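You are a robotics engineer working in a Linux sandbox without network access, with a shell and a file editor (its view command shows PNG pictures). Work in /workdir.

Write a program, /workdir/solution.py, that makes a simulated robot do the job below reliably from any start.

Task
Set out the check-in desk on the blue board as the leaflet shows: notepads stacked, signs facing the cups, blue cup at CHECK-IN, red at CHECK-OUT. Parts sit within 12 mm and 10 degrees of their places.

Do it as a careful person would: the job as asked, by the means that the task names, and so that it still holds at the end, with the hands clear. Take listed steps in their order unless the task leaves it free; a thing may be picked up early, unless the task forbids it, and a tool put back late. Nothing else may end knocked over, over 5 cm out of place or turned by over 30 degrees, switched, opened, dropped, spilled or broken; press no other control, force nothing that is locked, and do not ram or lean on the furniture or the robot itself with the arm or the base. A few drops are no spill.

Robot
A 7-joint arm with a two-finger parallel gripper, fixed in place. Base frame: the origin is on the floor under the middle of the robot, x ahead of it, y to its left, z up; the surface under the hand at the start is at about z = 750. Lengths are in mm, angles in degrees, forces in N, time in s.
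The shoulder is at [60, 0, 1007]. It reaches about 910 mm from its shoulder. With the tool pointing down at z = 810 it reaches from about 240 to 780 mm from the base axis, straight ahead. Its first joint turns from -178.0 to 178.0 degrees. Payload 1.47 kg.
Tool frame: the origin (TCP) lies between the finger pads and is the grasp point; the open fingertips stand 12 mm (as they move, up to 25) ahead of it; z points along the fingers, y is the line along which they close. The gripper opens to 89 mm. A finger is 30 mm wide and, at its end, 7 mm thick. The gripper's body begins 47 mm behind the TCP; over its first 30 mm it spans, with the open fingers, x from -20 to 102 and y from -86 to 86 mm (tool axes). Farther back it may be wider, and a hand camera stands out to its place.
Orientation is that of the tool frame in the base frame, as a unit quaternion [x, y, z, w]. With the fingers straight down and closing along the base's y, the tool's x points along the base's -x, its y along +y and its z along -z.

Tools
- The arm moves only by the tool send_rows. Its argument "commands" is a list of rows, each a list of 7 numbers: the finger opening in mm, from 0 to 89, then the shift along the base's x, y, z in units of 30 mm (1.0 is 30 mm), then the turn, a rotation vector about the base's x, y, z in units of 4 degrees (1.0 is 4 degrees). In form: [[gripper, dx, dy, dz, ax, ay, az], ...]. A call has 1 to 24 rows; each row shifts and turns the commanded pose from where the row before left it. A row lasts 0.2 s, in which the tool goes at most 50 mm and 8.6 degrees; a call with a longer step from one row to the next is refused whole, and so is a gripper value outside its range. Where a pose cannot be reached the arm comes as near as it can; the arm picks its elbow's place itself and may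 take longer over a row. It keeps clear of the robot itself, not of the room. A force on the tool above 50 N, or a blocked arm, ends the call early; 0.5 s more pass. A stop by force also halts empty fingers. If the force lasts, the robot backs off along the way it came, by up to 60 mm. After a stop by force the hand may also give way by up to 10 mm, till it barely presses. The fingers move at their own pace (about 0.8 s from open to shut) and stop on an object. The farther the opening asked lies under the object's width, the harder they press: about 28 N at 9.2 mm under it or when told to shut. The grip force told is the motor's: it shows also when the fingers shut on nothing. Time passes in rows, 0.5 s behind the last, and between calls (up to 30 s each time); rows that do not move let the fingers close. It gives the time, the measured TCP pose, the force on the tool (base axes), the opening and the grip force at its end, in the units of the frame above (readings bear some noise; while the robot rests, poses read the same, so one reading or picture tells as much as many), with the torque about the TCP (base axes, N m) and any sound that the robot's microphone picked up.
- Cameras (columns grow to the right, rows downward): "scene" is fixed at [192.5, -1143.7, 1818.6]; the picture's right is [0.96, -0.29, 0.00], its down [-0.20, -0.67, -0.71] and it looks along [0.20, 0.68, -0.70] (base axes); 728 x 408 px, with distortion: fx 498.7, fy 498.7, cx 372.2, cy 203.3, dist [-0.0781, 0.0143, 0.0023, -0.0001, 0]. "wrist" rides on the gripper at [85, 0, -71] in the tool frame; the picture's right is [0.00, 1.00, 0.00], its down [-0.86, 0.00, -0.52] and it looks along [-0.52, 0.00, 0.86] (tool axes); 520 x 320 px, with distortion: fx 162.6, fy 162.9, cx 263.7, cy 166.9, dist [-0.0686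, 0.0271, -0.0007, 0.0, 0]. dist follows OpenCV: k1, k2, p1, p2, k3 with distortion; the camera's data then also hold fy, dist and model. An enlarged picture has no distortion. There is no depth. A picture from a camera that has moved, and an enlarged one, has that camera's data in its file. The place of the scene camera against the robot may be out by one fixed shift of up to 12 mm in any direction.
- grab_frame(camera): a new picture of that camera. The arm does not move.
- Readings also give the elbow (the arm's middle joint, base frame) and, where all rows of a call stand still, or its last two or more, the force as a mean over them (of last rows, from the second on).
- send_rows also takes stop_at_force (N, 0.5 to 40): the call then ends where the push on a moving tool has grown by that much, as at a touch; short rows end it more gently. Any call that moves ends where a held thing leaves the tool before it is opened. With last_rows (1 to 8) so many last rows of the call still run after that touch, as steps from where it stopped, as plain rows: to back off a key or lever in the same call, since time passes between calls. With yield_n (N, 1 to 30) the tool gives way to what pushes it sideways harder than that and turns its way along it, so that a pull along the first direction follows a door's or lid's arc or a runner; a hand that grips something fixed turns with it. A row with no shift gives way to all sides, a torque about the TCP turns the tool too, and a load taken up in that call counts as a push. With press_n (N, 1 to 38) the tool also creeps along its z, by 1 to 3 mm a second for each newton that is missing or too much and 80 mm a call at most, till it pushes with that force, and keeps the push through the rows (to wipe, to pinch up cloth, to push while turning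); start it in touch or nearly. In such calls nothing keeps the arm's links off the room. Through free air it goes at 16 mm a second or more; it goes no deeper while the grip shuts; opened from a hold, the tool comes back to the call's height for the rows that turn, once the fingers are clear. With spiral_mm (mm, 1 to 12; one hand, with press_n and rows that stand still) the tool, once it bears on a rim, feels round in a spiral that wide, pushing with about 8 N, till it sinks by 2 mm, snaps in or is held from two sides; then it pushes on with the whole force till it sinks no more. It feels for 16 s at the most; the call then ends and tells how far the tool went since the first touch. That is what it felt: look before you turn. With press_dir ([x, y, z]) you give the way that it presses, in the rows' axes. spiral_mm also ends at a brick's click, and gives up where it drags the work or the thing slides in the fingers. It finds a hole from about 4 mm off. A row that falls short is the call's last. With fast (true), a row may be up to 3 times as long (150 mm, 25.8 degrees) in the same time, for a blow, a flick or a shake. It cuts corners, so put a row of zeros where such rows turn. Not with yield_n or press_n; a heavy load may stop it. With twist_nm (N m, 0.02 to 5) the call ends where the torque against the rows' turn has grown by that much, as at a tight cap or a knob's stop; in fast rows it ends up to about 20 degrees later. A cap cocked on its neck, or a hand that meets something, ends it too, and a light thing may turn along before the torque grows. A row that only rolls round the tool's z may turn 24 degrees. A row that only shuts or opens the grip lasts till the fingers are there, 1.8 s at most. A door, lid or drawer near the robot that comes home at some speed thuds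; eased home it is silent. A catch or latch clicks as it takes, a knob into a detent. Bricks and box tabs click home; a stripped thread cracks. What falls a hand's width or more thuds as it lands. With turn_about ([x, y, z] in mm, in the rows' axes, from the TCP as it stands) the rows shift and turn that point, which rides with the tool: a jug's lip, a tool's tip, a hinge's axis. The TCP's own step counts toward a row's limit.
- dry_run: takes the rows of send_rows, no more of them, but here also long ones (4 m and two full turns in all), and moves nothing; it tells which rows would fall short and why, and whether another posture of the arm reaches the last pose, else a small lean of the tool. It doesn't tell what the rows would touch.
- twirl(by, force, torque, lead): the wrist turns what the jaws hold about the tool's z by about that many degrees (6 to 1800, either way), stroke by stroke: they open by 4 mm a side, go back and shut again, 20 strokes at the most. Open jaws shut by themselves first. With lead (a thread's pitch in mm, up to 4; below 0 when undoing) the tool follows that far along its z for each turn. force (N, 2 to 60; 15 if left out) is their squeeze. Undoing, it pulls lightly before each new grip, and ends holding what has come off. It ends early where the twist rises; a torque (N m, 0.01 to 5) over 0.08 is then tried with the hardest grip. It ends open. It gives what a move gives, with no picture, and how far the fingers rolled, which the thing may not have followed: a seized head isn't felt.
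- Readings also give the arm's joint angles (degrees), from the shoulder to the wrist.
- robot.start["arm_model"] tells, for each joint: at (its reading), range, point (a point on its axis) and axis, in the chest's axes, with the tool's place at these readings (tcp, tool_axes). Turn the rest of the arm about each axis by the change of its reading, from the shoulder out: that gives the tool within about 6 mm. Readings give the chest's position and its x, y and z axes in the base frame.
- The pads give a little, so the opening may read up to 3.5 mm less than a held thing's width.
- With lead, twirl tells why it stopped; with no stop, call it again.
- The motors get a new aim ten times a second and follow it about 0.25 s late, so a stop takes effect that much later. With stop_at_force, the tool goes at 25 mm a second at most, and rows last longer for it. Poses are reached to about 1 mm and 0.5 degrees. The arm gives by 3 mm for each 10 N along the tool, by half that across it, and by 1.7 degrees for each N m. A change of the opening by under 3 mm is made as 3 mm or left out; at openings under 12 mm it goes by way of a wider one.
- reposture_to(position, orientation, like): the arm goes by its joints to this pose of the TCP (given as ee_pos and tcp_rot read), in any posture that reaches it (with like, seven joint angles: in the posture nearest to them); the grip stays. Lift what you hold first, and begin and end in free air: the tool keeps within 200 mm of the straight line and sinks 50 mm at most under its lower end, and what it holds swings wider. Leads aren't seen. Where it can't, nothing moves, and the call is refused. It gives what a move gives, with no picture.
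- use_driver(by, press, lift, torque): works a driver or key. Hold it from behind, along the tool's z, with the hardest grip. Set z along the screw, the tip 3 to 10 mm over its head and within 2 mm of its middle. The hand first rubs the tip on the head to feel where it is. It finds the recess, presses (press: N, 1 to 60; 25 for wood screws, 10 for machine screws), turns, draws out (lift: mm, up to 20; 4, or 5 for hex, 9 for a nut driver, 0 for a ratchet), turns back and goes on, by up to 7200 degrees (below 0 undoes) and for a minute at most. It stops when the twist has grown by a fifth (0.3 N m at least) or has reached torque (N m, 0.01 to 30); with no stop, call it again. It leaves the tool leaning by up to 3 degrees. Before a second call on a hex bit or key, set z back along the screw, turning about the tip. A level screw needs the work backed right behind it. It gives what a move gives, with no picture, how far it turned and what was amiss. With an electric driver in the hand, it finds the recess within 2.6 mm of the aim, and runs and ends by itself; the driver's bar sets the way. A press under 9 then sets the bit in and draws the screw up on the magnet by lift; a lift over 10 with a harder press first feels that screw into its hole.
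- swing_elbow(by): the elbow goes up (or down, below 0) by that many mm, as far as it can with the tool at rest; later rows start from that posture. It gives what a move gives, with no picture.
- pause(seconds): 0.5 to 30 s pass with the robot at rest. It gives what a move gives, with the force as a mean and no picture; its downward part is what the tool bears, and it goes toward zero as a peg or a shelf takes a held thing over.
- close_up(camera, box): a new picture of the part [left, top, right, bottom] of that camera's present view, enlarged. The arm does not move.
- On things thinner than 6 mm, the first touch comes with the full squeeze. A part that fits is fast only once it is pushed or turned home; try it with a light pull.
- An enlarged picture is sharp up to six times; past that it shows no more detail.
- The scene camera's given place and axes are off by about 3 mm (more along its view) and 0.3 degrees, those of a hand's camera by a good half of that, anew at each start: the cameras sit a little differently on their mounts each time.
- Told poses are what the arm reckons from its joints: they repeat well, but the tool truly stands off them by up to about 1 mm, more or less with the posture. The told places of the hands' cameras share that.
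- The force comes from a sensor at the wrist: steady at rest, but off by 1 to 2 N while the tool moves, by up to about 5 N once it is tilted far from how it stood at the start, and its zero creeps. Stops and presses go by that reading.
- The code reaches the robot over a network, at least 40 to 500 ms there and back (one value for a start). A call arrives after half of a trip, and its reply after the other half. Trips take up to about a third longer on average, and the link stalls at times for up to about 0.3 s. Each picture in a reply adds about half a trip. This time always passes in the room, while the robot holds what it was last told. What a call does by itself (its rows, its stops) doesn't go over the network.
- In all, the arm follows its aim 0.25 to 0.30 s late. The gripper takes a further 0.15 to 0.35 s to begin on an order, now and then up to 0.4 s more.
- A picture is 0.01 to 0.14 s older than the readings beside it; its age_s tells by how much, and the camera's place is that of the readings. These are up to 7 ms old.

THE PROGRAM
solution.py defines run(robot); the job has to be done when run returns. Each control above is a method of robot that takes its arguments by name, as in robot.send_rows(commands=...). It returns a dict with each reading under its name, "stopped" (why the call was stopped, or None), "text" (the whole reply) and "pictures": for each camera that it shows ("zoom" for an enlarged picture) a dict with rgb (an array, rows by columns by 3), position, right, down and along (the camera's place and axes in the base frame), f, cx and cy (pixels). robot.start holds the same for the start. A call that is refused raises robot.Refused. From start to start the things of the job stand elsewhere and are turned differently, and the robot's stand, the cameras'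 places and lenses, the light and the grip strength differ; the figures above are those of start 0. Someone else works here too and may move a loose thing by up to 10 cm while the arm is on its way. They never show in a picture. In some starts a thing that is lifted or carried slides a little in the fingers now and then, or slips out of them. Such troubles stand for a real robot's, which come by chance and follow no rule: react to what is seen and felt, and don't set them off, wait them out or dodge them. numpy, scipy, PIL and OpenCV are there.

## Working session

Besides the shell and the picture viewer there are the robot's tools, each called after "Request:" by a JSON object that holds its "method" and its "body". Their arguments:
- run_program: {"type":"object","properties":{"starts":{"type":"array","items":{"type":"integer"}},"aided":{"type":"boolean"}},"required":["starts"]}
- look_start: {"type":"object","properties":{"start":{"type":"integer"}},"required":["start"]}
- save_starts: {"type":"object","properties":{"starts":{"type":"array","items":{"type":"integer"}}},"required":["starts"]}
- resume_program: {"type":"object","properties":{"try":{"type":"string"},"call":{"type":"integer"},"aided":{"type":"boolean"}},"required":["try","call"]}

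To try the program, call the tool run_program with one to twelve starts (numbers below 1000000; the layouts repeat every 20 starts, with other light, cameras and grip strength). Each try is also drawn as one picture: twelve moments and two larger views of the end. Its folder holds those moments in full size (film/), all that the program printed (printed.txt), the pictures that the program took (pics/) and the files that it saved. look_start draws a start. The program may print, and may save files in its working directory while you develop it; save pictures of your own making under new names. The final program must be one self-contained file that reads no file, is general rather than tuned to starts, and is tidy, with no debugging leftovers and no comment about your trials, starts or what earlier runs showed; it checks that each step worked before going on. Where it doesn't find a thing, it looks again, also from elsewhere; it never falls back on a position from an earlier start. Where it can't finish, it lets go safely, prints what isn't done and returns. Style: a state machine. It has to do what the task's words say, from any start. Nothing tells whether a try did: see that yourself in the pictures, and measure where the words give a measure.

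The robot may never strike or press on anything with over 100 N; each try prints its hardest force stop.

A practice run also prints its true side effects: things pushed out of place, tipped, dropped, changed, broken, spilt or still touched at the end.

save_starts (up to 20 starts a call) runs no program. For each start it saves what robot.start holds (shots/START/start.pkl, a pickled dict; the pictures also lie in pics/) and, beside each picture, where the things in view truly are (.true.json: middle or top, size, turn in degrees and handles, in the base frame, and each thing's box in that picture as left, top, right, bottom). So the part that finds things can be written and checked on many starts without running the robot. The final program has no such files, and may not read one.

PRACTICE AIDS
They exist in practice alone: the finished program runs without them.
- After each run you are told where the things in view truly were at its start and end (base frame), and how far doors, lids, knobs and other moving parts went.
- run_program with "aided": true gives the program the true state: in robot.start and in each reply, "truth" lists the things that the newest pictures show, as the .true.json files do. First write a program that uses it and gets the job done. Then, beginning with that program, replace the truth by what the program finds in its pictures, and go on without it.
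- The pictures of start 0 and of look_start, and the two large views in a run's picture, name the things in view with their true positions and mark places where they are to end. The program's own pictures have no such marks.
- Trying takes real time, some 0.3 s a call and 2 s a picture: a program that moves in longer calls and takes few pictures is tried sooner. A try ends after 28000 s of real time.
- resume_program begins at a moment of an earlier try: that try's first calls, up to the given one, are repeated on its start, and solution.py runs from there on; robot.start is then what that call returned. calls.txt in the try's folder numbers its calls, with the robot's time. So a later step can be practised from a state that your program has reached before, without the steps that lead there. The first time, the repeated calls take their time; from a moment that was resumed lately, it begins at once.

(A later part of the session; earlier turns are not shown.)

```bash
cd /workdir && cat src/b_plan.py
```

```text
# --------------------------------------------------------------------------
# Grasps and paths
# --------------------------------------------------------------------------


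EVERY_WAY = range(0, 360, 15)


@dataclass
class Grasp:
    """One way to take and set down a part. Frames are the tool's, relative to the part at rest."""
    way_in: list          # the hovering place, the place round the part, and any move before the jaws shut
    hold: np.ndarray      # relative to the part while it is carried
    landing: np.ndarray   # where the part touches down
    way_out: list         # after the jaws have opened
    opening: float        # on the way in
    squeeze: float        # the opening asked while the part is held
    release: float        # on the way out
    width: tuple          # the range that the opening reads while the part is held
    cost: float = 0.0


def plain_grasp(hold, rise, opening, squeeze, width, cost):
    """The hand comes and goes straight over the part; a steep one comes along its fingers, as the part may be lying."""
    above = shift(0, 0, rise) @ hold
    hover = hold @ shift(0, 0, -rise) if hold[2, 2] > -0.75 else above
    return Grasp([hover, hold], hold, hold, [above], opening, squeeze, opening, width, cost)


def wall_grasps(leans, radius, height, depth, taper, opening, width):
    """Pinches of a round wall, one finger inside, the tips `depth` below the rim."""
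    grasps = []
    for heading, side, (lean, roll) in itertools.product(EVERY_WAY, (1, -1), leans):
        hold = (turn("z", heading) @ shift(0, side * radius, height) @ turn("x", -side * taper)
                @ shift(0, 0, -depth / 2) @ leaning(0, lean, roll) @ shift(0, 0, depth / 2 - fingertip(0)))
        grasps.append(plain_grasp(hold, depth + 45, opening, 0, width, lean / 8))
    return grasps


def outer_grasps(leans, height, bite, size, opening, squeeze, rise, headings=EVERY_WAY, along=(0,)):
    """Grips across a part that bear at `height`, with the tips `bite` beyond that."""
    return [plain_grasp(turn("z", heading) @ shift(x, 0, height) @ leaning(0, lean, roll) @ shift(0, 0, bite - fingertip(size)),
                        rise, opening, squeeze, (size - 9, size + 5), lean / 8 + abs(x) / 10)
            for heading, (lean, roll), x in itertools.product(headings, leans, along)]


def tipping_grasps():
    """Grips for an eraser on its side. It is set on an edge, tilted so far that it drops onto its felt."""
    grasps = []
    for side, heading, lean in itertools.product((1, -1), (0, 180), (0, 15, 30)):
        hold = shift(0, side * 19, 19) @ turn("x", -side * 90) @ leaning(heading, lean) @ shift(0, 0, 8 - fingertip(38))
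        landing = shift(0, -side * 26) @ turn("x", side * 40) @ shift(0, side * 26) @ hold
        grasps.append(Grasp([hold @ shift(0, 0, -60), hold], hold, landing, [landing @ shift(0, 0, -50)],
                            58, 26, 48, (28, 43), 10 + lean / 8))
    return grasps


def sign_grasps():
    """Pinches of the sign's face; the card is never squeezed edge to edge.

    Where the arm cannot reach along the face's slope, the closing jaws tip the sign onto its front edge."""
    grasps = []
    for tip, along, slant, side in itertools.product((0, 17, 34), range(-75, 76, 25), (0, 15, 30, 45, 55), (1, -1)):
        on_face = shift(0, along, SIGN_FACE - 12) @ leaning(90 * side, slant) @ shift(0, 0, 8 - fingertip(0))
        face, tipped = (shift(-SIGN_DEPTH / 2) @ turn("y", SIGN_LEAN - t) for t in (0, tip))
        hold, entry = face @ on_face, tipped @ on_face
        opening = 22 + 1.8 * SIGN_FACE * np.sin(np.radians(tip))
        grasps.append(Grasp([shift(*tipped[:3, 2] * 65) @ entry, entry], hold, hold, [shift(*face[:3, 2] * 65) @ hold],
                            opening, 0, 20, (0.25, 4), abs(along) / 20 + slant / 15 + tip / 6))
    return grasps


def notepad_grasps(overhang):
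    """Pinches of the notepad's near edge, which is set down `overhang` short of its place.

    The hand is too deep to lie level over the desk. It comes in pitched down and lifts the edge on its
    lower finger till pad and jaws are parallel; it sets the far edge down first and rolls out the same way."""
    grasps = []
    for pitch, skew, roll in itertools.product((12, 20, 28), (0, -15, 15, -28, 28, -38, 38), (90, -90)):
        def jaws(angle, under):
            """The tool, pitched by the angle, with the edge that far under its middle plane."""
            bite = 24 - 0.15 * abs(skew)
            return turn("y", angle) @ shift(0, 0, under) @ leaning(skew, 90, roll) @ shift(0, 0, bite - fingertip(0))

        def tilted(pivot):
            return shift(pivot - PAD_DEPTH / 2) @ turn("y", pitch) @ shift(-pivot)

        edge = shift(-PAD_DEPTH / 2)
        entry = edge @ jaws(25, 10)
        lifted = tilted(PAD_DEPTH / 2 + 60) @ jaws(0, PAD_THICKNESS / 2)
        down = shift(-overhang, 0, -1) @ edge @ jaws(34, 13)
        grasps.append(Grasp([shift(-50, 0, 25) @ entry, entry, lifted], edge @ jaws(0, PAD_THICKNESS / 2),
                            shift(-overhang) @ tilted(PAD_DEPTH) @ jaws(0, PAD_THICKNESS / 2),
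                            [down, shift(-38, 0, 12) @ down], 28, 0, 26, (1.5, 9), (pitch - 12) / 6 + abs(skew) / 5))
    return grasps


def grasps_for(name, kind, fallen):
    def leans(*angles):
        return list(itertools.product(angles, (0, 180) if fallen else (0,)))

    steep = leans(45, 60, 75, 90) if fallen else []
    if kind == "pot":
        return wall_grasps(leans(0, 12, 24, 34), 44, 100, 30, 3.5, 26, (0.25, 10)) + wall_grasps(steep[:2], 44, 100, 22, 3.5, 22, (0.25, 12))
    if kind == "eraser":
        return outer_grasps(leans(0, 12, 24), 22, 10, 52, 72, 40, 70, (0, 180), (-10, 0, 10)) + tipping_grasps() * fallen
    if kind == "notepad":
        return notepad_grasps(OVERHANG[name])
    if kind == "sign":
        return sign_grasps()
    if kind == "holder":
        return outer_grasps(leans(0, 12, 24, 34) + steep, 22, 9, 60, 76, 50, 60)
    if kind == "gel":
        return outer_grasps(leans(0, 12, 24, 34), 62, 10, 42, 62, 30, 85) + outer_grasps(steep, 58, 6, 42, 62, 30, 70)
    if name == "red cup" and not fallen:
        return outer_grasps(leans(0), 78.5, 4.5, 68, 80, 62, 45)
    return outer_grasps(leans(0, 12, 24), 80, 16, 68, 84, 62, 65) + outer_grasps(steep, 58, 8, 63, 84, 56, 70)


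def load_points(kind, grasp):
    """The hand with the part in it."""
    part = hull_points(kind)
    part[:, :3] = apply(inverse(grasp.hold), part[:, :3])
    return np.vstack([hand_points(grasp.width[1]), part])


def through(frames, step=20.0, swing=5.0):
    return frames[:1] + [T for A, B in zip(frames, frames[1:]) for T in line(A, B, step, swing)]


@dataclass
class Plan:
    grasp: Grasp
    goal: np.ndarray      # the part's frame when it is set down; a round part may be turned as suits the arm
    posture: np.ndarray   # at the hovering place
    cost: float


class Planner:
    def __init__(self, model):
        self.model = model

    def arc(self, A, B, bulge):
        """The tool's level way from A to over B, with the wrist going round the robot's column."""
        wrists = [apply(T, WRIST_IN_TOOL)[:2] - self.model.shoulder[:2] for T in (A, B)]
        radius = [np.hypot(*wrist) for wrist in wrists]
        bearing = [np.arctan2(wrist[1], wrist[0]) for wrist in wrists]
        aside = (B - A)[1::-1, 3] * (1, -1) / (np.linalg.norm((B - A)[:2, 3]) + 50)
        span = max(np.linalg.norm((B - A)[:2, 3]), np.hypot((bearing[1] - bearing[0]) * max(radius), radius[1] - radius[0]))
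        n = int(max(np.hypot(span, 2.5 * bulge) / 22, np.linalg.norm(difference(A, B)[1]) / 4, abs(bearing[1] - bearing[0]) * 15, 3))
        spin, frames = wrap(2 * np.degrees(np.arctan2(*Rotation.from_matrix(B[:3, :3] @ A[:3, :3].T).as_quat()[2:]))), []
        for t in np.linspace(0, 1, n + 1):
            t = 0.5 * t + 0.5 * t * t * (3 - 2 * t)
            T = turn("z", t * spin) @ blend(A, turn("z", -spin) @ B, t)
            angle, r = np.interp(t, (0, 1), bearing), np.interp(t, (0, 1), radius)
            wrist = self.model.shoulder[:2] + r * np.array([np.cos(angle), np.sin(angle)]) + bulge * np.sin(np.pi * t) * aside
            T[:3, 3] = *(wrist - (T[:3, :3] @ WRIST_IN_TOOL)[:2]), min(A[2, 3], B[2, 3])
            frames.append(T)
        return np.array(frames)

    @staticmethod
    def rises(frames, spheres, obstacles, gap):
        """By how much each frame has to be raised for the spheres to clear the obstacles."""
        rises, raised = np.full(len(frames), 256.0), frames.copy()
        for step in (128, 64, 32, 16, 8, 4):
            raised[:, 2, 3] = frames[:, 2, 3] + rises - step
            rises -= step * (clearance(obstacles, raised, spheres) > gap)
        return rises

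    def carry(self, A, B, spheres, obstacles, bulge=0, gap=22.0):
        """A way from A to over B that is no higher than the obstacles call for, or None."""
        frames = self.arc(A, B, bulge)
        rises = self.rises(frames, spheres, obstacles, gap)
        if rises.max() == 256:
            return None
        rises[[0, -1]] = np.maximum(rises[[0, -1]], [A[2, 3], B[2, 3]] - frames[0, 2, 3])
        apart = np.abs(np.arange(len(frames))[:, None] - np.arange(len(frames)))
        frames[:, 2, 3] += (rises - 14 * np.clip(apart - 1, 0, None)).max(1)
        return line(A, frames[0], 15)[:-1] + list(frames)

    def lowest_carry(self, A, q, B, kind, grasp, obstacles):
        """Of the ways that the arm can follow from the posture q, the one that keeps the part lowest and nearest to the board."""
        spheres, board = load_points(kind, grasp), [o for o in obstacles if o[0] == "board"]
        ways = []
        for bulge in (0, -70, 70, -140, 140, -210, 210):
            way = self.carry(A, B, spheres, obstacles, bulge)
            if way is not None and (not bulge or clearance(ROBOT, way, spheres).min() > 25):
                part = (np.array(way) @ inverse(grasp.hold))[:, :3, 3]
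                exposure = (part[:, 2] - TABLE + 0.5 * (distance(board, part * (1, 1, 0) + (0, 0, TABLE - 90)) + 60).clip(0)).mean()
                strain = self.strain(way + line(way[-1], B), np.array([q]), obstacles)[0]
                if strain < 100:
                    ways.append((exposure * (0.5 + len(way) / 50) + 2 * strain, way))
        return min(ways, key=lambda way: way[0])[1] if ways else None

    def strain(self, frames, q, obstacles):
        """How hard it is for the arm to follow the frames, from each of the first postures."""
        track, strain = self.model.follow(frames, q)
        forearm, elbow = (gaps.reshape(track.shape[:2]).min(0) for gaps in (
            self.model.forearm_clearance(obstacles + ROBOT, track.reshape(-1, 7)), self.model.elbow_clearance(track.reshape(-1, 7))))
        return (strain + np.clip(25 - forearm, 0, None) + 100 * (forearm < 3) + np.clip(10 - elbow, 0, None) / 4
                + np.abs(track[..., [4, 6]]).max(0).sum(1) / 100)

    def best_posture(self, frames, obstacles):
        """The first posture from which the arm follows the frames most easily, and its strain."""
        q = self.model.postures(frames[0])
        if not len(q):
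            return None, np.inf
        strain = self.strain(frames, q, obstacles)
        return q[strain.argmin()], strain.min()

    def end_cost(self, part, frames, openings, obstacles):
        """For each grasp, how cramped and how awkward the hand is in its frames at one end of the way."""
        tools = part @ np.array(frames)
        things = ROBOT + [o for o in obstacles if o[0] not in GROUND and np.linalg.norm((o[1] - part)[:2, 3]) < 500]
        gap, height = np.zeros((2, len(tools)))
        for opening in set(openings):
            some = np.array(openings) == opening
            gap[some], height[some] = (clearance(these, tools[some], hand_points(opening)).reshape(-1, tools.shape[1]).min(1)
                                       for these in (things, [o for o in obstacles if o[0] in GROUND]))
        tools = tools[:, -1]
        wrists = tools[:, :3, 3] + tools[:, :3, :3] @ WRIST_IN_TOOL - self.model.shoulder
        reach = np.linalg.norm(wrists, axis=1)
        camera_side = (tools[:, :2, 0] * wrists[:, :2]).sum(1) / np.linalg.norm(wrists[:, :2], axis=1)
        return (np.clip(20 - gap, 0, None) ** 2 / 20 + np.clip(reach - 640, 0, None) / 10 + 1 - camera_side
                + 100 * ((gap < 1) | (height < 1) | (reach > 725)))

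    def goals(self, part, target):
        """The frames in which the part may end at the target, each with a cost."""
        if part.kind not in ROUND:
            return [(target, 0)]
        if part.fallen:
            return [(target @ turn("z", spin), 0) for spin in range(0, 360, 30)]
        swung = self.model.bearing(target[:3, 3]) - self.model.bearing(part.frame[:3, 3]) + yaw_of(part.frame) - yaw_of(target)
        return [(target @ turn("z", swung + extra), abs(extra) / 60) for extra in (0, -30, 30, -60, 60)]

    def plan(self, desk, part, targets):
        """The grasp and the posture that best suit both ends of the way to one of the targets, or None."""
        source, on_the_way = part.frame, desk.obstacles(desk.moving_with(part))
        grasps = grasps_for(part.name, part.kind, part.fallen)
        first = self.end_cost(source, [g.way_in[:2] for g in grasps], [g.opening for g in grasps], desk.around(part, source))
        first += [g.cost + sum(max(0, 8 - np.linalg.norm(difference(tool, source @ g.hold)[1]) / 5) for tool in part.failures())
                  for g in grasps]
        grasps, first = [g for g, cost in zip(grasps, first) if cost < 100], first[first < 100]
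        options = []
        for target in targets if grasps else ():
            at_target = desk.around(part, target)
            for goal, extra in self.goals(part, target):
                last = self.end_cost(goal, [[g.way_out[0], g.landing] for g in grasps], [g.release for g in grasps], at_target)
                options += [(cost, g, goal) for cost, g in zip(first + last + extra, grasps) if cost < 100]
        best = None
        for count, (cost, g, goal) in enumerate(sorted(options, key=lambda option: option[0])[:150]):
            if best and (cost + 3 > best.cost or count >= 40):
                break
            way = self.carry(source @ g.way_in[-1], goal @ g.landing, load_points(part.kind, g), on_the_way)
            if way is not None:
                frames = (through([source @ T for T in g.way_in]) + way[:-1]
                          + through([way[-1]] + [goal @ T for T in [g.landing] + g.way_out]))
                posture, strain = self.best_posture(frames, on_the_way)
                if strain < 100 and (best is None or cost + strain < best.cost):
                    best = Plan(g, goal, posture, cost + strain)
        DBG("  plan", len(grasps), len(options), best and (round(float(best.cost), 1), round(best.grasp.cost, 1), best.grasp.opening, np.round(best.grasp.hold[:3, 2], 2).tolist(), np.round(best.grasp.hold[:3, 3]).tolist(), best.posture.round().tolist(), best.goal[:3, 3].round().tolist()))
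        return best

    def swing_is_free(self, q0, q1, spheres, obstacles):
        """Whether the arm stays clear when its joints go evenly from one posture to the other."""
        q = np.linspace(q0, q1, int(np.abs(q1 - q0).max() / 3) + 2)
        tools, steps = self.model.forward(q)[0], np.arange(len(q))
        to_things, to_robot = (np.minimum(clearance(things, tools, spheres), self.model.forearm_clearance(things, q))
                               for things in (obstacles, ROBOT))
        for gaps, margin in ((to_things, 45), (to_robot, 15), (self.model.elbow_clearance(q), 8)):
            needed = np.minimum(margin, np.minimum(gaps[0] - 3 + 1.5 * steps, gaps[-1] - 3 + 1.5 * steps[::-1]))
            if (gaps < needed).any():
                return False
        return True

    def route(self, start, q0, goal, q1, spheres, obstacles):
        """How far to rise before and to sink after a swing, and the postures that the swing goes through."""
        rises = (0, 50, 100, 160, 220)
        ends = []
        for T, q in ((start, q0), (goal, q1)):
            raised = [(0, q)]
            for rise in rises[1:]:
                (q,), (miss,) = self.model.solve(shift(0, 0, rise) @ T, [q], 12)
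                if miss > 2 or self.model.forearm_clearance(ROBOT, q[None])[0] < 5:
                    break
                raised.append((rise, q))
            ends.append(raised)
        pairs = sorted(itertools.product(*ends), key=lambda pair: pair[0][0] + pair[1][0])
        for share in (None, 0.5, 0.0, 1.0):
            for (up, first), (down, last) in pairs:
                postures = [first, last]
                if share is not None:
                    between = first + share * (last - first)
                    bearing = np.clip(self.model.bearing(blend(start, goal, share)[:3, 3]), -70, 70)
                    postures.insert(1, np.array([bearing, -10, 0, 110, between[4] / 2, 60, between[6]]))
                if all(self.swing_is_free(a, b, spheres, obstacles) for a, b in zip(postures, postures[1:])):
                    return up, postures[1:], down
        return None
```

```bash
cd /workdir && cat src/g_job.py dev/harness.py
```

```text
# --------------------------------------------------------------------------
# Taking pictures
# --------------------------------------------------------------------------

# Bearing and radius round the shoulder, height, lean and roll of the tool.
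SURVEY = [(25, 290, 1010, 0, -135), (-40, 290, 1010, 0, 135), (-50, 400, 1060, 30, 0),
          (-8, 560, 1050, 15, 0), (-8, 400, 1070, 35, 0), (40, 400, 1060, 30, 0)]
SECOND_SURVEY = [(60, 380, 1100, 25, 0), (15, 490, 1080, 25, 0), (-30, 490, 1080, 25, 0),
                 (-70, 380, 1100, 25, 0), (-15, 270, 1060, 0, 135)]


class Eyes:
    def __init__(self, robot, arm):
        self.robot, self.arm = robot, arm
        self.cameras = {name: Camera(np.eye(4), np.ones(3, np.float32)) for name in MOUNT_PLAY}
        self.whole = {name: View(robot.start["pictures"][name], camera, []) for name, camera in self.cameras.items()}
        self.mount = inverse(arm.pose) @ self.whole["wrist"].told

    def enlarged(self, name, low, high):
        picture = self.robot.close_up(camera=name, box=np.r_[low, high].tolist())["pictures"]["zoom"]
        bodies = [apply(self.arm.pose, body) for body in hand_bodies(self.arm.width)]
        if name == "scene":
            bodies += arm_bodies(self.arm.model, self.arm.joints)
        return View(picture, self.cameras[name], bodies)

    def view_of(self, name, points):
        """An enlarged picture that takes in the points."""
        whole = self.whole[name]
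        frame = self.arm.pose @ self.mount if name == "wrist" else whole.told
        pixels = np.clip(whole.project(points, frame @ whole.camera.correction), 0, whole.size)
        low, high = pixels.min(0), pixels.max(0)
        half = np.clip(((high - low) / whole.size).max(), 1 / 6, 1) * whole.size / 2
        middle = np.clip((low + high) / 2, half, whole.size - half)
        return self.enlarged(name, middle - half, middle + half)

    def view_round(self, name, points, margin):
        """An enlarged picture of the points and of the desk round them."""
        return self.view_of(name, np.vstack([points + offset for offset in ring(margin, 0)[:-1:9]]))

    def close_look(self, look, frame):
        return [self.view_round(name, apply(frame, np.vstack([piece.corners for piece in look])), 18) for name in self.cameras]

    def sweep(self):
        """What the hand's camera sees beyond the fingers, in three enlarged pictures."""
        size = self.whole["wrist"].size
        return [self.enlarged("wrist", size * (left, 0.08), size * (left + 0.54, 0.62)) for left in (0, 0.23, 0.46)]

    def overview(self):
        return self.view_of("scene", np.array(list(itertools.product((200, 820), (-680, 520), (TABLE, TABLE + 100)))))


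# --------------------------------------------------------------------------
# The job
# --------------------------------------------------------------------------

MAX_TRIES, MAX_SEARCHES, MAX_TROUBLES = 7, 10, 30


class State(Enum):
    SURVEY, CHOOSE, SEARCH, APPROACH, TAKE, CARRY, SET_DOWN, PUSH, VERIFY, RECOVER, INSPECT, FINISH, END = range(13)


class Job:
    """Each state is the method of its name, and returns the next state."""

    def __init__(self, robot):
        self.robot = robot
        self.arm = Arm(robot)
        self.eyes = Eyes(robot, self.arm)
        self.planner = Planner(self.arm.model)
        self.desk = self.part = self.plan = None
        self.holding = False
        self.inspected = False
        self.way_back = []     # frames that lead the empty hand out from among the parts
        self.troubles = 0

    def run(self):
        state = State.SURVEY
        while state is not State.END:
            DBG("STATE", state.name, self.part and self.part.name, self.arm.reading["time"])
            try:
                state = getattr(self, state.name.lower())()
            except (Trouble, self.robot.Refused) as trouble:
                print(f"{state.name.lower()}: {trouble}")
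                self.troubles += 1
                state = State.RECOVER if self.troubles < MAX_TROUBLES else State.END if state is State.FINISH else State.FINISH
        self.report()

    # Moves

    def go(self, goal, step=25.0, swing=5.0, **guard):
        stopped = self.arm.move(goal, step, swing, **guard)
        if stopped or self.arm.misses(goal):
            raise Trouble(stopped or "a pose is out of reach")

    def rise(self, height):
        """Goes straight up till the hand is over the height, or as far as the arm reaches."""
        lowest = apply(self.arm.pose, hand_points(self.arm.width)[:, :3])[:, 2].min()
        for rise in np.arange(height - lowest, 0, -20):
            goal = shift(0, 0, rise) @ self.arm.pose
            if self.arm.model.solve(goal, [self.arm.joints], 15)[1][0] < 2:
                return self.go(goal, 35)

    def travel(self, goal, posture):
        """Takes the empty hand to a frame in a given posture."""
        arm = self.arm
        obstacles = self.desk.obstacles() if self.desk else [("table", shift(0, 0, TABLE + 120))]
        route = self.planner.route(arm.pose, arm.joints, goal, posture, hand_points(arm.opening), obstacles)
        if route is None:
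            raise Trouble("there is no free way")
        rise, postures, _ = route
        if rise:
            self.go(shift(0, 0, rise) @ arm.pose, 40)
        for last in postures:
            for q in np.linspace(arm.joints, last, int(np.abs(last - arm.joints).max() / 60) + 2)[1:]:
                frames = arm.model.forward(np.linspace(arm.joints, q, 16)[1:])[0]
                try:
                    stopped = arm.reposture(frames[-1], q)
                except self.robot.Refused:
                    stopped = arm.follow(frames)
                if stopped:
                    raise Trouble(stopped)
        self.go(goal, 30)

    def reach(self, goal):
        posture, _ = self.planner.best_posture([goal], self.desk.obstacles() if self.desk else [])
        if posture is None:
            raise Trouble("a pose is out of reach")
        self.travel(goal, posture)

    # Looking

    def look_from(self, viewpoints):
        self.rise(TABLE + 150)
        views = []
        for bearing, radius, height, lean, roll in viewpoints:
            self.reach(flat(*self.arm.model.shoulder[:2], height, bearing) @ shift(radius) @ leaning(0, lean, roll))
            views += self.eyes.sweep()
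        return views + [self.eyes.overview()]

    def look_round(self, point):
        """Views of a spot from above and from three sides, as far as the arm gets there."""
        self.rise(TABLE + 150)
        point, views = np.r_[point[:2], TABLE + 30], []
        for side, leans in ((-70, (35, 20)), (0, (40, 25)), (70, (35, 20)), (0, (0, 12))):
            goals = [shift(*point) @ leaning(self.arm.model.bearing(point) + side / share, lean) @ shift(-35, 0, -240)
                     for share in (1, 2) for lean in leans]
            for goal in goals:
                posture, strain = self.planner.best_posture([goal], self.desk.obstacles())
                if strain < 30 and clearance(self.desk.obstacles() + ROBOT, goal, hand_points(self.arm.opening))[0] > 30:
                    self.travel(goal, posture)
                    views.append(self.eyes.view_round("wrist", point, 210))
                    break
        return views + [self.eyes.view_round("scene", point, 250)]

    def confirm(self, part, within=15.0):
        """Looks at the part from where the hand is, and tells whether it is about where it should be.

        Less will do where an earlier doubt about this very spot has proved groundless."""
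        sighting = self.desk.sight(part, self.eyes.close_look(self.desk.look(part), part.frame), part.frame, 10)
        DBG("  confirm", part.name, sighting.frame, round(sighting.edges, 2), round(sighting.colours, 2), round(sighting.coverage, 2), np.round(part.offset(sighting.frame), 1))
        if sighting.score < CONVINCING / np.sqrt(1 + len(part.failures())) or part.offset(sighting.frame)[0] > within:
            return False
        self.desk.note(part, sighting.frame)
        return True

    def grips(self):
        """Whether the readings tell of the planned part between the fingers."""
        low, high = self.plan.grasp.width
        return low < self.arm.width < high and self.arm.reading["gripper_force"] > 0.4

    # States

    def survey(self):
        views = []
        for viewpoints in (SURVEY, SECOND_SURVEY):
            views += self.look_from(viewpoints)
            board = find_board(views, self.eyes.cameras)
            if board is not None:
                self.desk = Desk(board)
                self.desk.find(views)
                return State.CHOOSE
        return State.FINISH

    def choose(self):
        desk = self.desk
        if any(not part.located and part.searches < MAX_SEARCHES for part in desk.parts):
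            return State.SEARCH
        for part in desk.parts:
            base = desk.part(GOES_ON.get(part.name))
            if part.located and part.tries < MAX_TRIES and not desk.is_placed(part) and (base is None or desk.is_placed(base, 10, 8)):
                self.part, self.inspected = part, False
                part.tries += 1
                return State.APPROACH
        return State.FINISH if self.inspected else State.INSPECT

    def search(self):
        """Looks round the spot where a part went missing, and at its neighbours; then over the whole desk."""
        desk, views = self.desk, []
        missing = [part for part in desk.parts if not part.located and part.searches < MAX_SEARCHES]
        for part in missing:
            part.searches += 1
        lost = self.part if self.part in missing else missing[0]
        if lost.frame is not None:
            views += self.look_round(lost.frame[:3, 3])
            neighbours = [part for part in desk.parts if part.located and not desk.is_covered(part)
                          and np.linalg.norm((part.frame - lost.frame)[:2, 3]) < 170]
            for part in neighbours:
                part.located = False
            missing += neighbours
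            desk.find(views)
        for viewpoints in (SURVEY, SECOND_SURVEY):
            if not all(part.located for part in missing):
                views += self.look_from(viewpoints)
                desk.find(views)
        for part in missing:
            part.searches += 0 if part.located else MAX_SEARCHES // 2
        return State.CHOOSE

    def approach(self):
        desk, part = self.desk, self.part
        self.plan = self.planner.plan(desk, part, [desk.target(part)])
        if self.plan is None and part.fallen:
            self.plan = self.planner.plan(desk, part, desk.spare_spots(part))
        if self.plan is None:
            part.tries += MAX_TRIES // 3
            raise Trouble(f"there is no way to take the {part.name}")
        self.arm.grip(self.plan.grasp.opening)
        self.travel(part.frame @ self.plan.grasp.way_in[0], self.plan.posture)
        if not self.confirm(part):
            raise Trouble(f"the {part.name} has moved")
        return State.TAKE

    def take(self):
        part, grasp = self.part, self.plan.grasp
        self.way_back = [part.frame @ grasp.way_in[0]]
        self.go(self.way_back[0])
        self.go(part.frame @ grasp.way_in[1], 10, stop_at_force=6)
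        if not self.confirm(part, 5):
            raise Trouble(f"the {part.name} has moved")
        for T in grasp.way_in[1:]:
            self.way_back.insert(0, self.arm.pose)
            self.go(part.frame @ T, 4, 2)
        self.arm.grip(grasp.squeeze)
        if not self.grips():
            raise Trouble(f"the fingers did not get the {part.name}")
        self.holding = True
        self.desk.nested &= part is not self.desk.red
        return State.CARRY

    def carry(self):
        desk, part, grasp = self.desk, self.part, self.plan.grasp
        self.way_back = []
        self.go(shift(0, 0, 15) @ self.arm.pose, 5)
        way = self.planner.lowest_carry(self.arm.pose, self.arm.joints, self.plan.goal @ grasp.landing, part.kind, grasp,
                                        desk.obstacles(desk.moving_with(part)))
        if way is None:
            raise Trouble("there is no free way")
        stopped = self.arm.follow(way)
        if stopped or not self.grips() or self.arm.misses(way[-1]):
            raise Trouble(stopped or f"the {part.name} did not come along")
        return State.SET_DOWN

    def set_down(self):
        desk, part, grasp = self.desk, self.part, self.plan.grasp
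        goal = self.plan.goal
        landing = goal @ grasp.landing
        if self.arm.pose[2, 3] > landing[2, 3] + 35:
            self.go(shift(0, 0, 35) @ landing, 15)
        self.arm.move(shift(0, 0, -1) @ landing, 5, stop_at_force=3)
        if self.arm.pose[2, 3] > landing[2, 3] + (15 if part.kind == "cup" else 30):
            raise Trouble(f"the {part.name} touched down too early")
        self.arm.grip(grasp.release)
        self.holding = False
        desk.note(part, goal)
        self.way_back = [goal @ T for T in grasp.way_out]
        self.back_out(5 if part.kind == "notepad" else 15)
        return State.PUSH if part.kind == "notepad" else State.VERIFY

    def back_out(self, step):
        while self.way_back:
            self.go(self.way_back.pop(0), step, 2.5)

    def push(self):
        """Slides a notepad home against the rack's back with both fingertips, which also squares it."""
        part, opening = self.part, 70
        home = part.place @ shift(-PAD_DEPTH / 2 - FINGER_WIDTH / 2, 0, fingertip(opening) - 3) @ leaning(0, 0)
        start = part.place @ shift(-OVERHANG[part.name] - 12) @ inverse(part.place) @ home
        self.reach(shift(0, 0, 100) @ start)
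        self.arm.grip(opening)
        self.way_back = [shift(0, 0, 100) @ start]
        self.go(shift(0, 0, 25) @ start)
        self.go(start, 10, stop_at_force=5)
        self.arm.move(blend(start, home, 1.1), 4, stop_at_force=4)
        self.way_back = [blend(self.arm.pose, start, 0.3), shift(0, 0, 100) @ blend(self.arm.pose, start, 0.3)]
        self.back_out(20)
        return State.VERIFY

    def verify(self):
        self.plan = None
        if not self.confirm(self.part):
            self.desk.doubt(self.part)
        return State.CHOOSE

    def recover(self):
        if self.desk is None:
            return State.SURVEY
        if self.plan:
            self.part.failed += ((self.part.frame, self.part.frame @ self.plan.grasp.hold),)
        if self.holding:
            self.let_go()
        elif self.way_back and self.plan:
            self.arm.grip(self.plan.grasp.opening)
        self.plan = None
        if self.part:
            self.desk.doubt(self.part)
        self.back_out(10)
        return State.CHOOSE

    def let_go(self):
        """Ends a carry that has failed: notes where the part fell, or puts it back."""
        part, grasp = self.part, self.plan.grasp
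        self.holding = False
        self.arm.rest()
        if self.grips():
            origin = part.frame @ grasp.way_in[-1]
            self.arm.move(shift(0, 0, 25) @ self.arm.pose, 10)
            way = self.planner.carry(self.arm.pose, origin, load_points(part.kind, grasp), self.desk.obstacles(self.desk.moving_with(part)))
            if way is not None and not self.arm.follow(way):
                self.arm.move(shift(0, 0, -1) @ origin, 5, stop_at_force=3)
                self.way_back = [part.frame @ T for T in grasp.way_in[-2::-1]]
            else:
                self.arm.move(shift(0, 0, TABLE - self.arm.pose[2, 3]) @ self.arm.pose, 5, stop_at_force=3)
        if not self.way_back:
            fallen = self.arm.pose @ inverse(grasp.hold)
            self.desk.note(part, flat(*fallen[:2, 3], self.desk.levels(part.kind, fallen[:3, 3]).min(), yaw_of(fallen)))
        self.arm.grip(grasp.opening)

    def inspect(self):
        self.part = None
        views = self.look_from(SURVEY[::-1])
        for part in [part for part in self.desk.parts if not self.desk.is_covered(part)]:
            part.located = False
        self.desk.find(views)
        self.inspected = True
        return State.CHOOSE

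    def finish(self):
        if self.holding:
            self.let_go()
        self.back_out(10)
        self.rise(TABLE + 200)
        return State.END

    def report(self):
        if self.desk is None:
            print("Nothing is done: the board was not found.")
            return
        undone = [part.name for part in self.desk.parts if not self.desk.is_placed(part, 12, 10)]
        print("Not in place: " + ", ".join(undone) + "." if undone else "The desk is set out.")


def run(robot):
    Job(robot).run()


# ---- development harness (never in the final file) ----
import pickle,traceback,time as _time
np.set_printoptions(suppress=True,linewidth=220)
TNAME={'pen pot':'mesh pen pot','eraser':'whiteboard eraser','lower notepad':'yellow notepad','upper notepad':'yellow notepad','CHECK-IN sign':'check-in sign','CHECK-OUT sign':'check-out sign','CHECK-IN holder':'cup holder','CHECK-OUT holder':'cup holder','blue cup':'blue paper cup','red cup':'red paper cup','hand gel':'hand gel'}
H=dict(truth=[],log=[],job=None,state='')
def true_error(name,T):
    c=[t for ts in H['truth'][-20:][::-1] for t in ts if t['name']==TNAME[name]]
    if not c: return ''
    newest=[t for ts in H['truth'][-2:] for t in ts if t['name']==TNAME[name]]
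    c=newest if newest and (name[-3:] not in('pad','der') or len({str(t['centre']) for t in newest})>1) else c
    t=min(c,key=lambda t:np.linalg.norm(np.r_[t['centre'][:2],t['foot_top_z'][0]]-T[:3,3]))
    yaw=0 if name[-3:] in('pot','der','cup','gel') else wrap(yaw_of(T)-t['yaw']-90*(name!='eraser'))
    return f"ERR {np.r_[T[:3,3]-np.r_[t['centre'][:2],t['foot_top_z'][0]],yaw].round(1)}"+(f" tilt {t['tilt']}" if t['tilt'] else '')
def DBG(*a):
    if a[0]=='STATE': H['state']=f'{a[1]} {a[2]}'
    if a[0]=='  confirm': a=a[:2]+(a[2][:3,3].round(1),)+a[3:]+(H['state'].split()[0],true_error(a[1],a[2]))
    if a[0]=='  found?' and a[3]: a=a+(true_error(a[1],flat(*a[3][0],a[3][1])),)
    print(' '.join(str(x) for x in a).replace('np.float64','').replace('array',''))
class Proxy:
    def __init__(s,r): s.r=r;s.start=r.start;s.Refused=r.Refused
    def __getattr__(s,k):
        def f(**kw):
            out=(k=='send_rows' and 'SABOTAGE' in globals() and SABOTAGE(s.r,kw)) or getattr(s.r,k)(**kw)
            if k=='close_up':
                a=H['job'].arm;H['truth'].append(out.get('truth',[]))
                H['log'].append(dict(tag=H['state'],pic=out['pictures']['zoom'],truth=out.get('truth',[]),tool=a.pose,q=a.joints,width=a.width,time=a.reading['time'],cam=kw['camera']))
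            return out
        return f
def run(robot):
    t0=_time.process_time();job=H['job']=Job(Proxy(robot))
    if 'PREPARE' in globals(): PREPARE(job)
    try: job.run()
    except Exception: print(traceback.format_exc())
    pickle.dump(dict(log=H['log'],board=job.desk and job.desk.board,cams={k:(c.correction,c.white) for k,c in job.eyes.cameras.items()}),open('log.pkl','wb'))
    print('cpu',round(_time.process_time()-t0),'pictures',len(H['log']),'time',job.arm.reading['time'])
    print(' '*2600)
```

```bash
cd /workdir && diff old/src_0900/d_view.py src/d_view.py; diff old/src_0900/c_see.py src/c_see.py; cat dev/t19.py; cat dev/t20.py; cat dev/t16.py; cat dev/lib2.py; cat dev/drop.py dev/drop_all.py; cat dev/sum.py
```

```text
26d25
<     neutral = ramp((rgb.max(-1) - rgb.min(-1)) / most, 0.26, 0.16)
28a28
>     neutral, plain = (ramp((image.max(-1) - image.min(-1)) / (image.max(-1) + 0.08), 0.26, 0.16) for image in (rgb, paper))
30c30
<     written = ramp(depth[..., 1], 0.05, 0.16) * ramp(paper[..., 1], 0.5, 0.65) * ramp(g - b, 0.1, 0.05)
---
>     written = ramp(depth[..., 1], 0.05, 0.16) * ramp(paper[..., 1], 0.25, 0.4) * plain * ramp(g - b, 0.1, 0.05)
44c44
<         neutral * ramp(value, 0.35, 0.55) * (1 - 0.5 * ink),
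---
>         neutral * ramp(value, 0.2, 0.4) * (1 - 0.5 * ink),
115c115,116
<             Piece(apply(shift(SIGN_DEPTH / 2) @ turn("y", -90), plate(SIGN_DEPTH)), lambda *spot: None, outline=0.4)]
---
>             Piece(apply(shift(SIGN_DEPTH / 2) @ turn("y", -90), plate(SIGN_DEPTH)), lambda x, *spot: "white" if x > 0 else None,
>                   outline=0.4)]
# survey regression on new-format logs
from cases import *
def run1(r):
    L,B,cams=load(r);es=[e for e in L if e['tag'].startswith('SURVEY')][:19];views=[vw(e,cams) for e in es];del L
    th=things(es);d=Desk(B);S.DBG=lambda *a:None;rec={}
    ss=Desk.search_standing
    def spy(self,part,*a):
        o=ss(self,part,*a);rec.setdefault(part.name,[]).extend((s,self.nested) for s in o);return o
    Desk.search_standing=spy;t0=time.time();d.find(views);Desk.search_standing=ss;row=[]
    for p in d.parts:
        if p is d.red and d.nested: continue
        if not p.located: row.append(p.name+' MISSING');continue
        e=min(np.linalg.norm((T-p.frame)[:3,3]) for k,T,t in th if t['name']==TN[p.name])
        sc=sorted(((s.score,np.linalg.norm((s.frame-p.frame)[:3,3]),n) for s,n in rec[p.name]),reverse=True)
        wrong=[s for s,dd,n in sc if (min(np.linalg.norm((T-x.frame)[:3,3]) for k,T,t in th if t['name']==TN[p.name] for x,_ in rec[p.name] if x.score==s)>8) or (p is d.blue and not n)]
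        row.append(f'{p.kind[:3]} {sc[0][0]:.2f}/{max(wrong,default=0):.2f} e{e:.0f}')
    print(r[-2:],d.nested,' | '.join(row),f'{time.time()-t0:.0f}s',flush=True)
for s in sys.argv[2:]: run1(f'{sys.argv[1]}_start{s}')
from cases import *
ims=[]
for s in sys.argv[1:]:
    L,B,cams=load(f'013_start{s}');es=[e for e in L if e['tag'].startswith('SURVEY')][:19];views=[vw(e,cams) for e in es];del L
    th=things(es);d=Desk(B);vol=ColourVolume(views,*WORK_AREA);part=d.part('CHECK-IN sign');G=[T for k,T,t in th if k=='CHECK-IN sign'][0]
    poses=[flat(0,0,TABLE+2+l,y) for l in(20,0) for y in range(0,360,10)]
    g=d.guesses(part,vol,poses,40);print(s,G[:2,3],[i for i,T in enumerate(g) if np.linalg.norm((T-G)[:2,3])<40 and abs(wrap(yaw_of(T)-yaw_of(G)))<15],[T[:2,3].astype(int).tolist() for T in g[:8]])
    im=np.dstack([vol.maps[COLOURS.index(c),k] for c,k in(('red ink',4),('dark ink',4),('dark ink',1))])[::-1,::-1]
    ims.append(cv2.resize((im*255).astype(np.uint8),None,fx=2,fy=2))
    v=views[10];ims.append(np.hstack([rgb8(v)//1])); ims[-1]=np.where(v.colours[...,[COLOURS.index('dark ink')]]>100,(0,255,0),ims[-1]).astype(np.uint8)
grid(ims,2,w=580)
from cases import *
C=pickle.load(open('cases14.pkl','rb'));S.DBG=lambda *a:None
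def desk_for(c):
    d=Desk(c['B']);part=d.part(c['name']);d.nested=c['name']=='blue cup'
    for k,T,t in c['all']:
        if t['tilt']>3 or t['centre']==c['t']['centre'] or('cup' in k and part.kind=='cup'): continue
        free=[p for p in d.parts if p is not part and p.frame is None and (p.name==k or p.kind==k or 'nested '+p.name==k)]
        if free: free[0].frame=T;free[0].located=True
    if c['name']=='CHECK-OUT holder' and c['s']==63: d.note(d.part('CHECK-IN holder'),flat(395,50,765,0))
    part.frame=flat(*c['drop'][:2],756,0);return d,part
if __name__=='__main__':
  ims=[];n=int(sys.argv[1]);h=int(sys.argv[2])
  for c in C[h::2]:
    d,part=desk_for(c);views=[vw(e,c['cams']) for e in c['es'][:n]];t0=time.time()
    s=max(d.search_fallen(part,views),key=lambda s:s.score,default=None)
    if s is None: print(c['s'],c['name'],None);continue
    T=s.frame;m=apply(T,[0,0,c['t']['size'][2]/2])
    print(c['s'],c['name'],f'{s.edges:.2f} {s.colours:.2f} cov {s.coverage:.1f} err',(m-c['t']['centre']).round(1),'tilt',round(np.degrees(np.arccos(T[2,2]))),c['t']['tilt'],f'{time.time()-t0:.0f}s',flush=True)
from lib import *
def load(run):
    d=pickle.load(open(f'/workdir/runs/{run}/log.pkl','rb'))
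    cams={k:Camera(*v) for k,v in d['cams'].items()}
    return d['log'],d['board'],cams
def vw(e,cams):
    b=[apply(e['tool'],x) for x in hand_bodies(e['width'])]
    if e['cam']=='scene': b+=arm_bodies(KIN,e['q'])
    return View(e['pic'],cams[e['cam']],b)
def rgb8(v,g=170): return np.clip(v.rgb/v.camera.white*g,0,255).astype(np.uint8)
def grid(ims,n,path='/workdir/dev/m.png',w=None):
    w=w or max(i.shape[1] for i in ims);ims=[cv2.resize(i,(w,int(i.shape[0]*w/i.shape[1]))) for i in ims];h=max(i.shape[0] for i in ims)
    ims=[np.pad(i,((0,h-i.shape[0]),(0,0),(0,0))) for i in ims]
    while len(ims)%n: ims.append(np.zeros_like(ims[0]))
    cv2.imwrite(path,np.vstack([np.hstack(ims[i:i+n]) for i in range(0,len(ims),n)])[...,::-1])

# ---- practice only: let parts go during their first carry ----
DROP=dict(done=set(),left=None)
def PREPARE(job):
    rng=DROP['rng']=np.random.default_rng(int(job.robot.start['pictures']['scene']['rgb'].sum())%100000)
    DROP['names']=CHOOSE_DROPS(rng)
def SABOTAGE(robot,kw):
    job=H['job'];part=job.part
    if not H['state'].startswith('CARRY') or part.name in DROP['done'] or part.name not in DROP['names']: return None
    rows=kw['commands']
    if DROP['left'] is None:
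        if len(rows)<6 or max(abs(r[1])+abs(r[2]) for r in rows)<0.01: return None
        DROP['left']=int(DROP['rng'].uniform(0,1)*H['waylen'])
    if DROP['left']>=len(rows)-1 and len(rows)==24: DROP['left']=max(DROP['left']-24,0);return None
    k=min(DROP['left'],len(rows)-2);DROP['left']=None;DROP['done'].add(part.name)
    w=min(89,job.arm.width+(14 if part.kind!='notepad' else 40))
    k=min(k,19);rows=[r if i<k else [w]+r[1:] for i,r in enumerate(rows[:k+3])]
    out=robot.send_rows(commands=rows+[[w,0,0,0,0,0,0]]*2)
    if part.kind in('notepad','sign'):
        a=Rotation.from_quat(out['tcp_rot']).as_matrix()[:,2]*-0.7
        out=robot.send_rows(commands=[[w,*a.tolist(),0,0,0]]*2)
    robot.pause(seconds=2)
    tr=[t for c in('wrist','scene') for t in robot.grab_frame(camera=c).get('truth',[]) if t['name']==TNAME[part.name] or(part.name=='blue cup' and t['name']=='red paper cup')]
    out=dict(robot.send_rows(commands=[[job.arm.opening,0,0,0,0,0,0]]*4))
    print('DROPPED',part.name,out['ee_pos'],{str((t['name'][:3],t['centre'],t['tilt'],t['foot_top_z'])) for t in tr if np.linalg.norm(np.subtract(t['centre'],out['ee_pos'])[:2])<300})
    out['stopped']='let go on purpose';return out
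_lc=Planner.lowest_carry
def _lc2(*a):
    w=_lc(*a);H['waylen']=len(w) if w else 0;return w
Planner.lowest_carry=_lc2
def CHOOSE_DROPS(rng): return [n for n,k,_ in LEAFLET if k!='notepad']
"""python3 sum.py 013 : one line per try"""
import sys,glob,re
for d in sorted(glob.glob(f'/workdir/runs/{sys.argv[1]}_*'),key=lambda d:int(d.split('start')[1])):
    t=open(d+'/printed.txt').read().splitlines();ev=[];cur=''
    for l in t:
        if l.startswith('STATE'):
            cur=' '.join(l.split()[2:-1])
            if l.split()[1]=='SEARCH': ev.append('S:'+cur)
        elif not l.startswith(' ') and not l.startswith('stopped'): ev.append((f'[{cur}] ' if ':' in l[:12] else '')+re.sub('; the commanded.*','',l)[:110])
    print(d.split('_')[-1],' | '.join(ev))
```

```bash
cd /workdir && diff old/src_0900/e_find.py src/e_find.py | head -120; cat dev/ed.py; cat dev/lib.py; cat dev/cases.py; ls runs | wc -l; du -sh runs; df -h /workdir | tail -1
```

```text
10c10
< SEATED, LEVEL, LOOSE = (0.3, 0.1), (3, 0.1), (10, 10)   # by how much a part's height and tilt are in doubt
---
> SEATED, LEVEL, PROPPED, LOOSE = (0.3, 0.1), (3, 0.1), (1.5, 1.5), (10, 10)   # by how much a part's height and tilt are in doubt
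162c162
<                 inside = np.average([np.log(self.mean(colour, points[:30]) + 0.05) for colour, points in groups.items()], 0, weights)
---
>                 inside = np.average([np.log(self.mean(colour, points[::len(points) // 30 + 1]) + 0.05) for colour, points in groups.items()], 0, weights)
165c165
<                 score[:] = np.exp(inside) - 0.6 * self.mean(main, around)
---
>                 score[:] = np.exp(inside) - 0.6 * self.mean(main, around) + 0.2 * ("white" in groups) * (1 - self.mean("white", around))
def edit(p,*pairs):
    p='/workdir/'+p;s=open(p).read()
    for a,b in pairs:
        if isinstance(a,tuple):
            i=s.index(a[0]);j=s.index(a[1],i) if a[1] else len(s);s=s[:i]+b+s[j:]
        else:
            assert s.count(a)==1,(p,a,s.count(a));s=s.replace(a,b)
    open(p,'w').write(s)
import sys,glob,os,pickle,time,types,numpy as np,cv2
from logs import log,NAMES,tframe
from mont import mont
np.set_printoptions(suppress=True,linewidth=200)
S=types.ModuleType('S');sys.modules['S']=S;S.DBG=print
for f in sorted(glob.glob('/workdir/src/[a-g]_*.py')): exec(compile(open(f).read(),f,'exec'),S.__dict__)
globals().update({k:v for k,v in S.__dict__.items() if not k.startswith('__')})
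RUNS=[os.path.basename(d) for d in sorted(glob.glob('/workdir/runs/01[01]_*'))]
KIN=Kinematics(pickle.load(open('/workdir/shots/0/start.pkl','rb')))
def is_scene(e): return e['pic']['rgb'].shape[1]>600
def mkview(e,cams):
    parts=[apply(e['tool'],b) for b in hand_bodies(e['width'])]
    if is_scene(e):
        q=KIN.postures(e['tool'])
        if len(q): parts+=S.arm_bodies(KIN,q[np.abs(q[:,4]).argmin()]) if hasattr(S,'arm_bodies') else []
    return View(e['pic'],cams['scene' if is_scene(e) else 'wrist'],parts)
def true_board(L):
    b=[t for e in L for t in e['truth'] if t['name']=='desk board'][0]['centre'];return flat(b[0],b[1],756,0)
def newcams(): return {k:Camera(np.eye(4),np.full(3,132,np.float32)) for k in('wrist','scene')}
def truecams(d,L):
    C=pickle.load(open('/workdir/dev/truecal.pkl','rb'))[d];cams=newcams();B=true_board(L)
    for k in cams:
        cams[k].correction=small_move(C[k])
    ring_=apply(B,[[x,y,-6] for x in np.arange(-200,230,10) for y in(-285,285)]+[[x,y,-6] for y in np.arange(-270,270,10) for x in(-215,220)])
    for k in cams:
        vals=[]
        for e in L[:20]:
            if is_scene(e)==(k=='scene'):
                v=mkview(e,cams);vals.append(v.rgb[v.index(ring_)][v.shows(ring_)])
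        cams[k].white=np.median(np.vstack(vals),0).astype(np.float32)
    return cams
def crop(v,T,half,mid,size=320):
    """picture patch round a part, and a function that maps base points into it"""
    c=apply(T,mid);u=v.project(c);s=size/2/(half*v.focal[0]/((c-v.frame[:3,3])@v.frame[:3,2]))
    A=np.array([[s,0,size/2-s*u[0]],[0,s,size/2-s*u[1]]])
    im=cv2.warpAffine(np.clip(v.rgb/v.camera.white*170,0,255),A,(size,size),flags=cv2.INTER_CUBIC)
    return np.clip(im,0,255).astype(np.uint8),lambda P:v.project(P)@A[:,:2].T+A[:,2]

LOOKOF={'mesh pen pot':'pot','whiteboard eraser':'eraser','yellow notepad':'notepad','hand gel':'gel','check-in sign':'CHECK-IN sign','check-out sign':'CHECK-OUT sign','cup holder':'holder','blue paper cup':'blue cup','red paper cup':'red cup'}
def things(entries):
    D={}
    for e in entries:
        for t in e['truth']:
            if t['name'] in LOOKOF and not any(k[0]==t['name'] and np.linalg.norm(np.subtract(k[1],t['centre']))<4 for k in D): D[(t['name'],tuple(t['centre']))]=t
    out=[(LOOKOF[t['name']],tframe(t),t) for t in D.values()]
    b=[o for o in out if o[0]=='blue cup'];r=[o for o in out if o[0]=='red cup']
    if b and r and np.linalg.norm((b[0][1]-r[0][1])[:3,3])<12: out=[o for o in out if 'cup' not in o[0]]+[('nested blue cup',b[0][1],b[0][2])]
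    return out
def err(T,G,k):
    d=(T-G)[:3,3];return np.r_[d,0 if k in('pot','holder','gel') or 'cup' in k else wrap(yaw_of(T)-yaw_of(G))]
def pieces(th,skip): return [(p,o[1]) for o in th if o is not skip and o[0]!='pot' for p in LOOKS[o[0]]]
def draw(v,k,T,half=None,size=320,others=()):
    look=LOOKS[k];m=middle_of(look);half=half or 1.25*max(np.linalg.norm(p.corners-m,axis=1).max() for p in look)
    im,f=crop(v,T,half,m,size);tr,_=trace_part(v,look,T,4,list(others))
    if tr:
        fits=(tr.strengths*np.exp(-.5*(tr.places/np.maximum(tr.scale,.8)[:,None])**2)).max(1)
        for u,s in zip(f(tr.points),fits): cv2.circle(im,tuple(u.round().astype(int).tolist()),1,(255,0,255) if s<.25 else (0,255,0),-1)
    return im
from lib2 import *
TN={'pen pot':'mesh pen pot','eraser':'whiteboard eraser','lower notepad':'yellow notepad','upper notepad':'yellow notepad','CHECK-IN sign':'check-in sign','CHECK-OUT sign':'check-out sign','CHECK-IN holder':'cup holder','CHECK-OUT holder':'cup holder','blue cup':'blue paper cup','red cup':'red paper cup','hand gel':'hand gel'}
if __name__=='__main__':
  C=[]
  for s in (62,63,65,66,69):
    L,B,cams=load(f'014_start{s}');i=0;seen=set()
    drops={}
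    for l in open(f'/workdir/runs/014_start{s}/printed.txt'):
        if l.startswith('DROPPED'): drops[l[8:l.index('[')-1]]=eval(l[l.index('['):l.index(']')+1])
    while i<len(L):
        j=i
        while j<len(L) and L[j]['tag']==L[i]['tag']: j+=1
        tag=L[i]['tag'];name=tag[7:]
        if tag.startswith('SEARCH') and name in drops and name not in seen:
            seen.add(name);es=L[i:min(j,i+26)]
            tr=[t for e in es[:7] for t in e['truth'] if t['name']==TN[name]]
            if tr:
                t=min(tr,key=lambda t:np.linalg.norm(np.subtract(t['centre'],drops[name])))
                if t['tilt']>2 or t['foot_top_z'][0]>772:
                    allt=things(L[max(0,i-30):i][::-1][:0]+es[:7])
                    C.append(dict(s=s,name=name,t=t,es=es,cams=cams,B=B,drop=drops[name],all=allt));print(s,name,len(es),t)
        i=j
  pickle.dump(C,open('cases14.pkl','wb'))
  ims=[]
  for c in C:
    vs=[vw(e,c['cams']) for e in c['es'][:7]];P=np.array(c['t']['centre'])
    vs=[v for v in vs if v.shows(P[None])[0]]
    v=min(vs,key=lambda v:np.abs(v.project(P)/v.size-.5).max()+(v.size[0]>600)) if vs else None
    if v: ims.append(crop(v,shift(*P),130,np.zeros(3),260)[0])
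  grid(ims,5)
44
5.6G	runs
/dev/vda        252G  7.2G   75G   9% /
```

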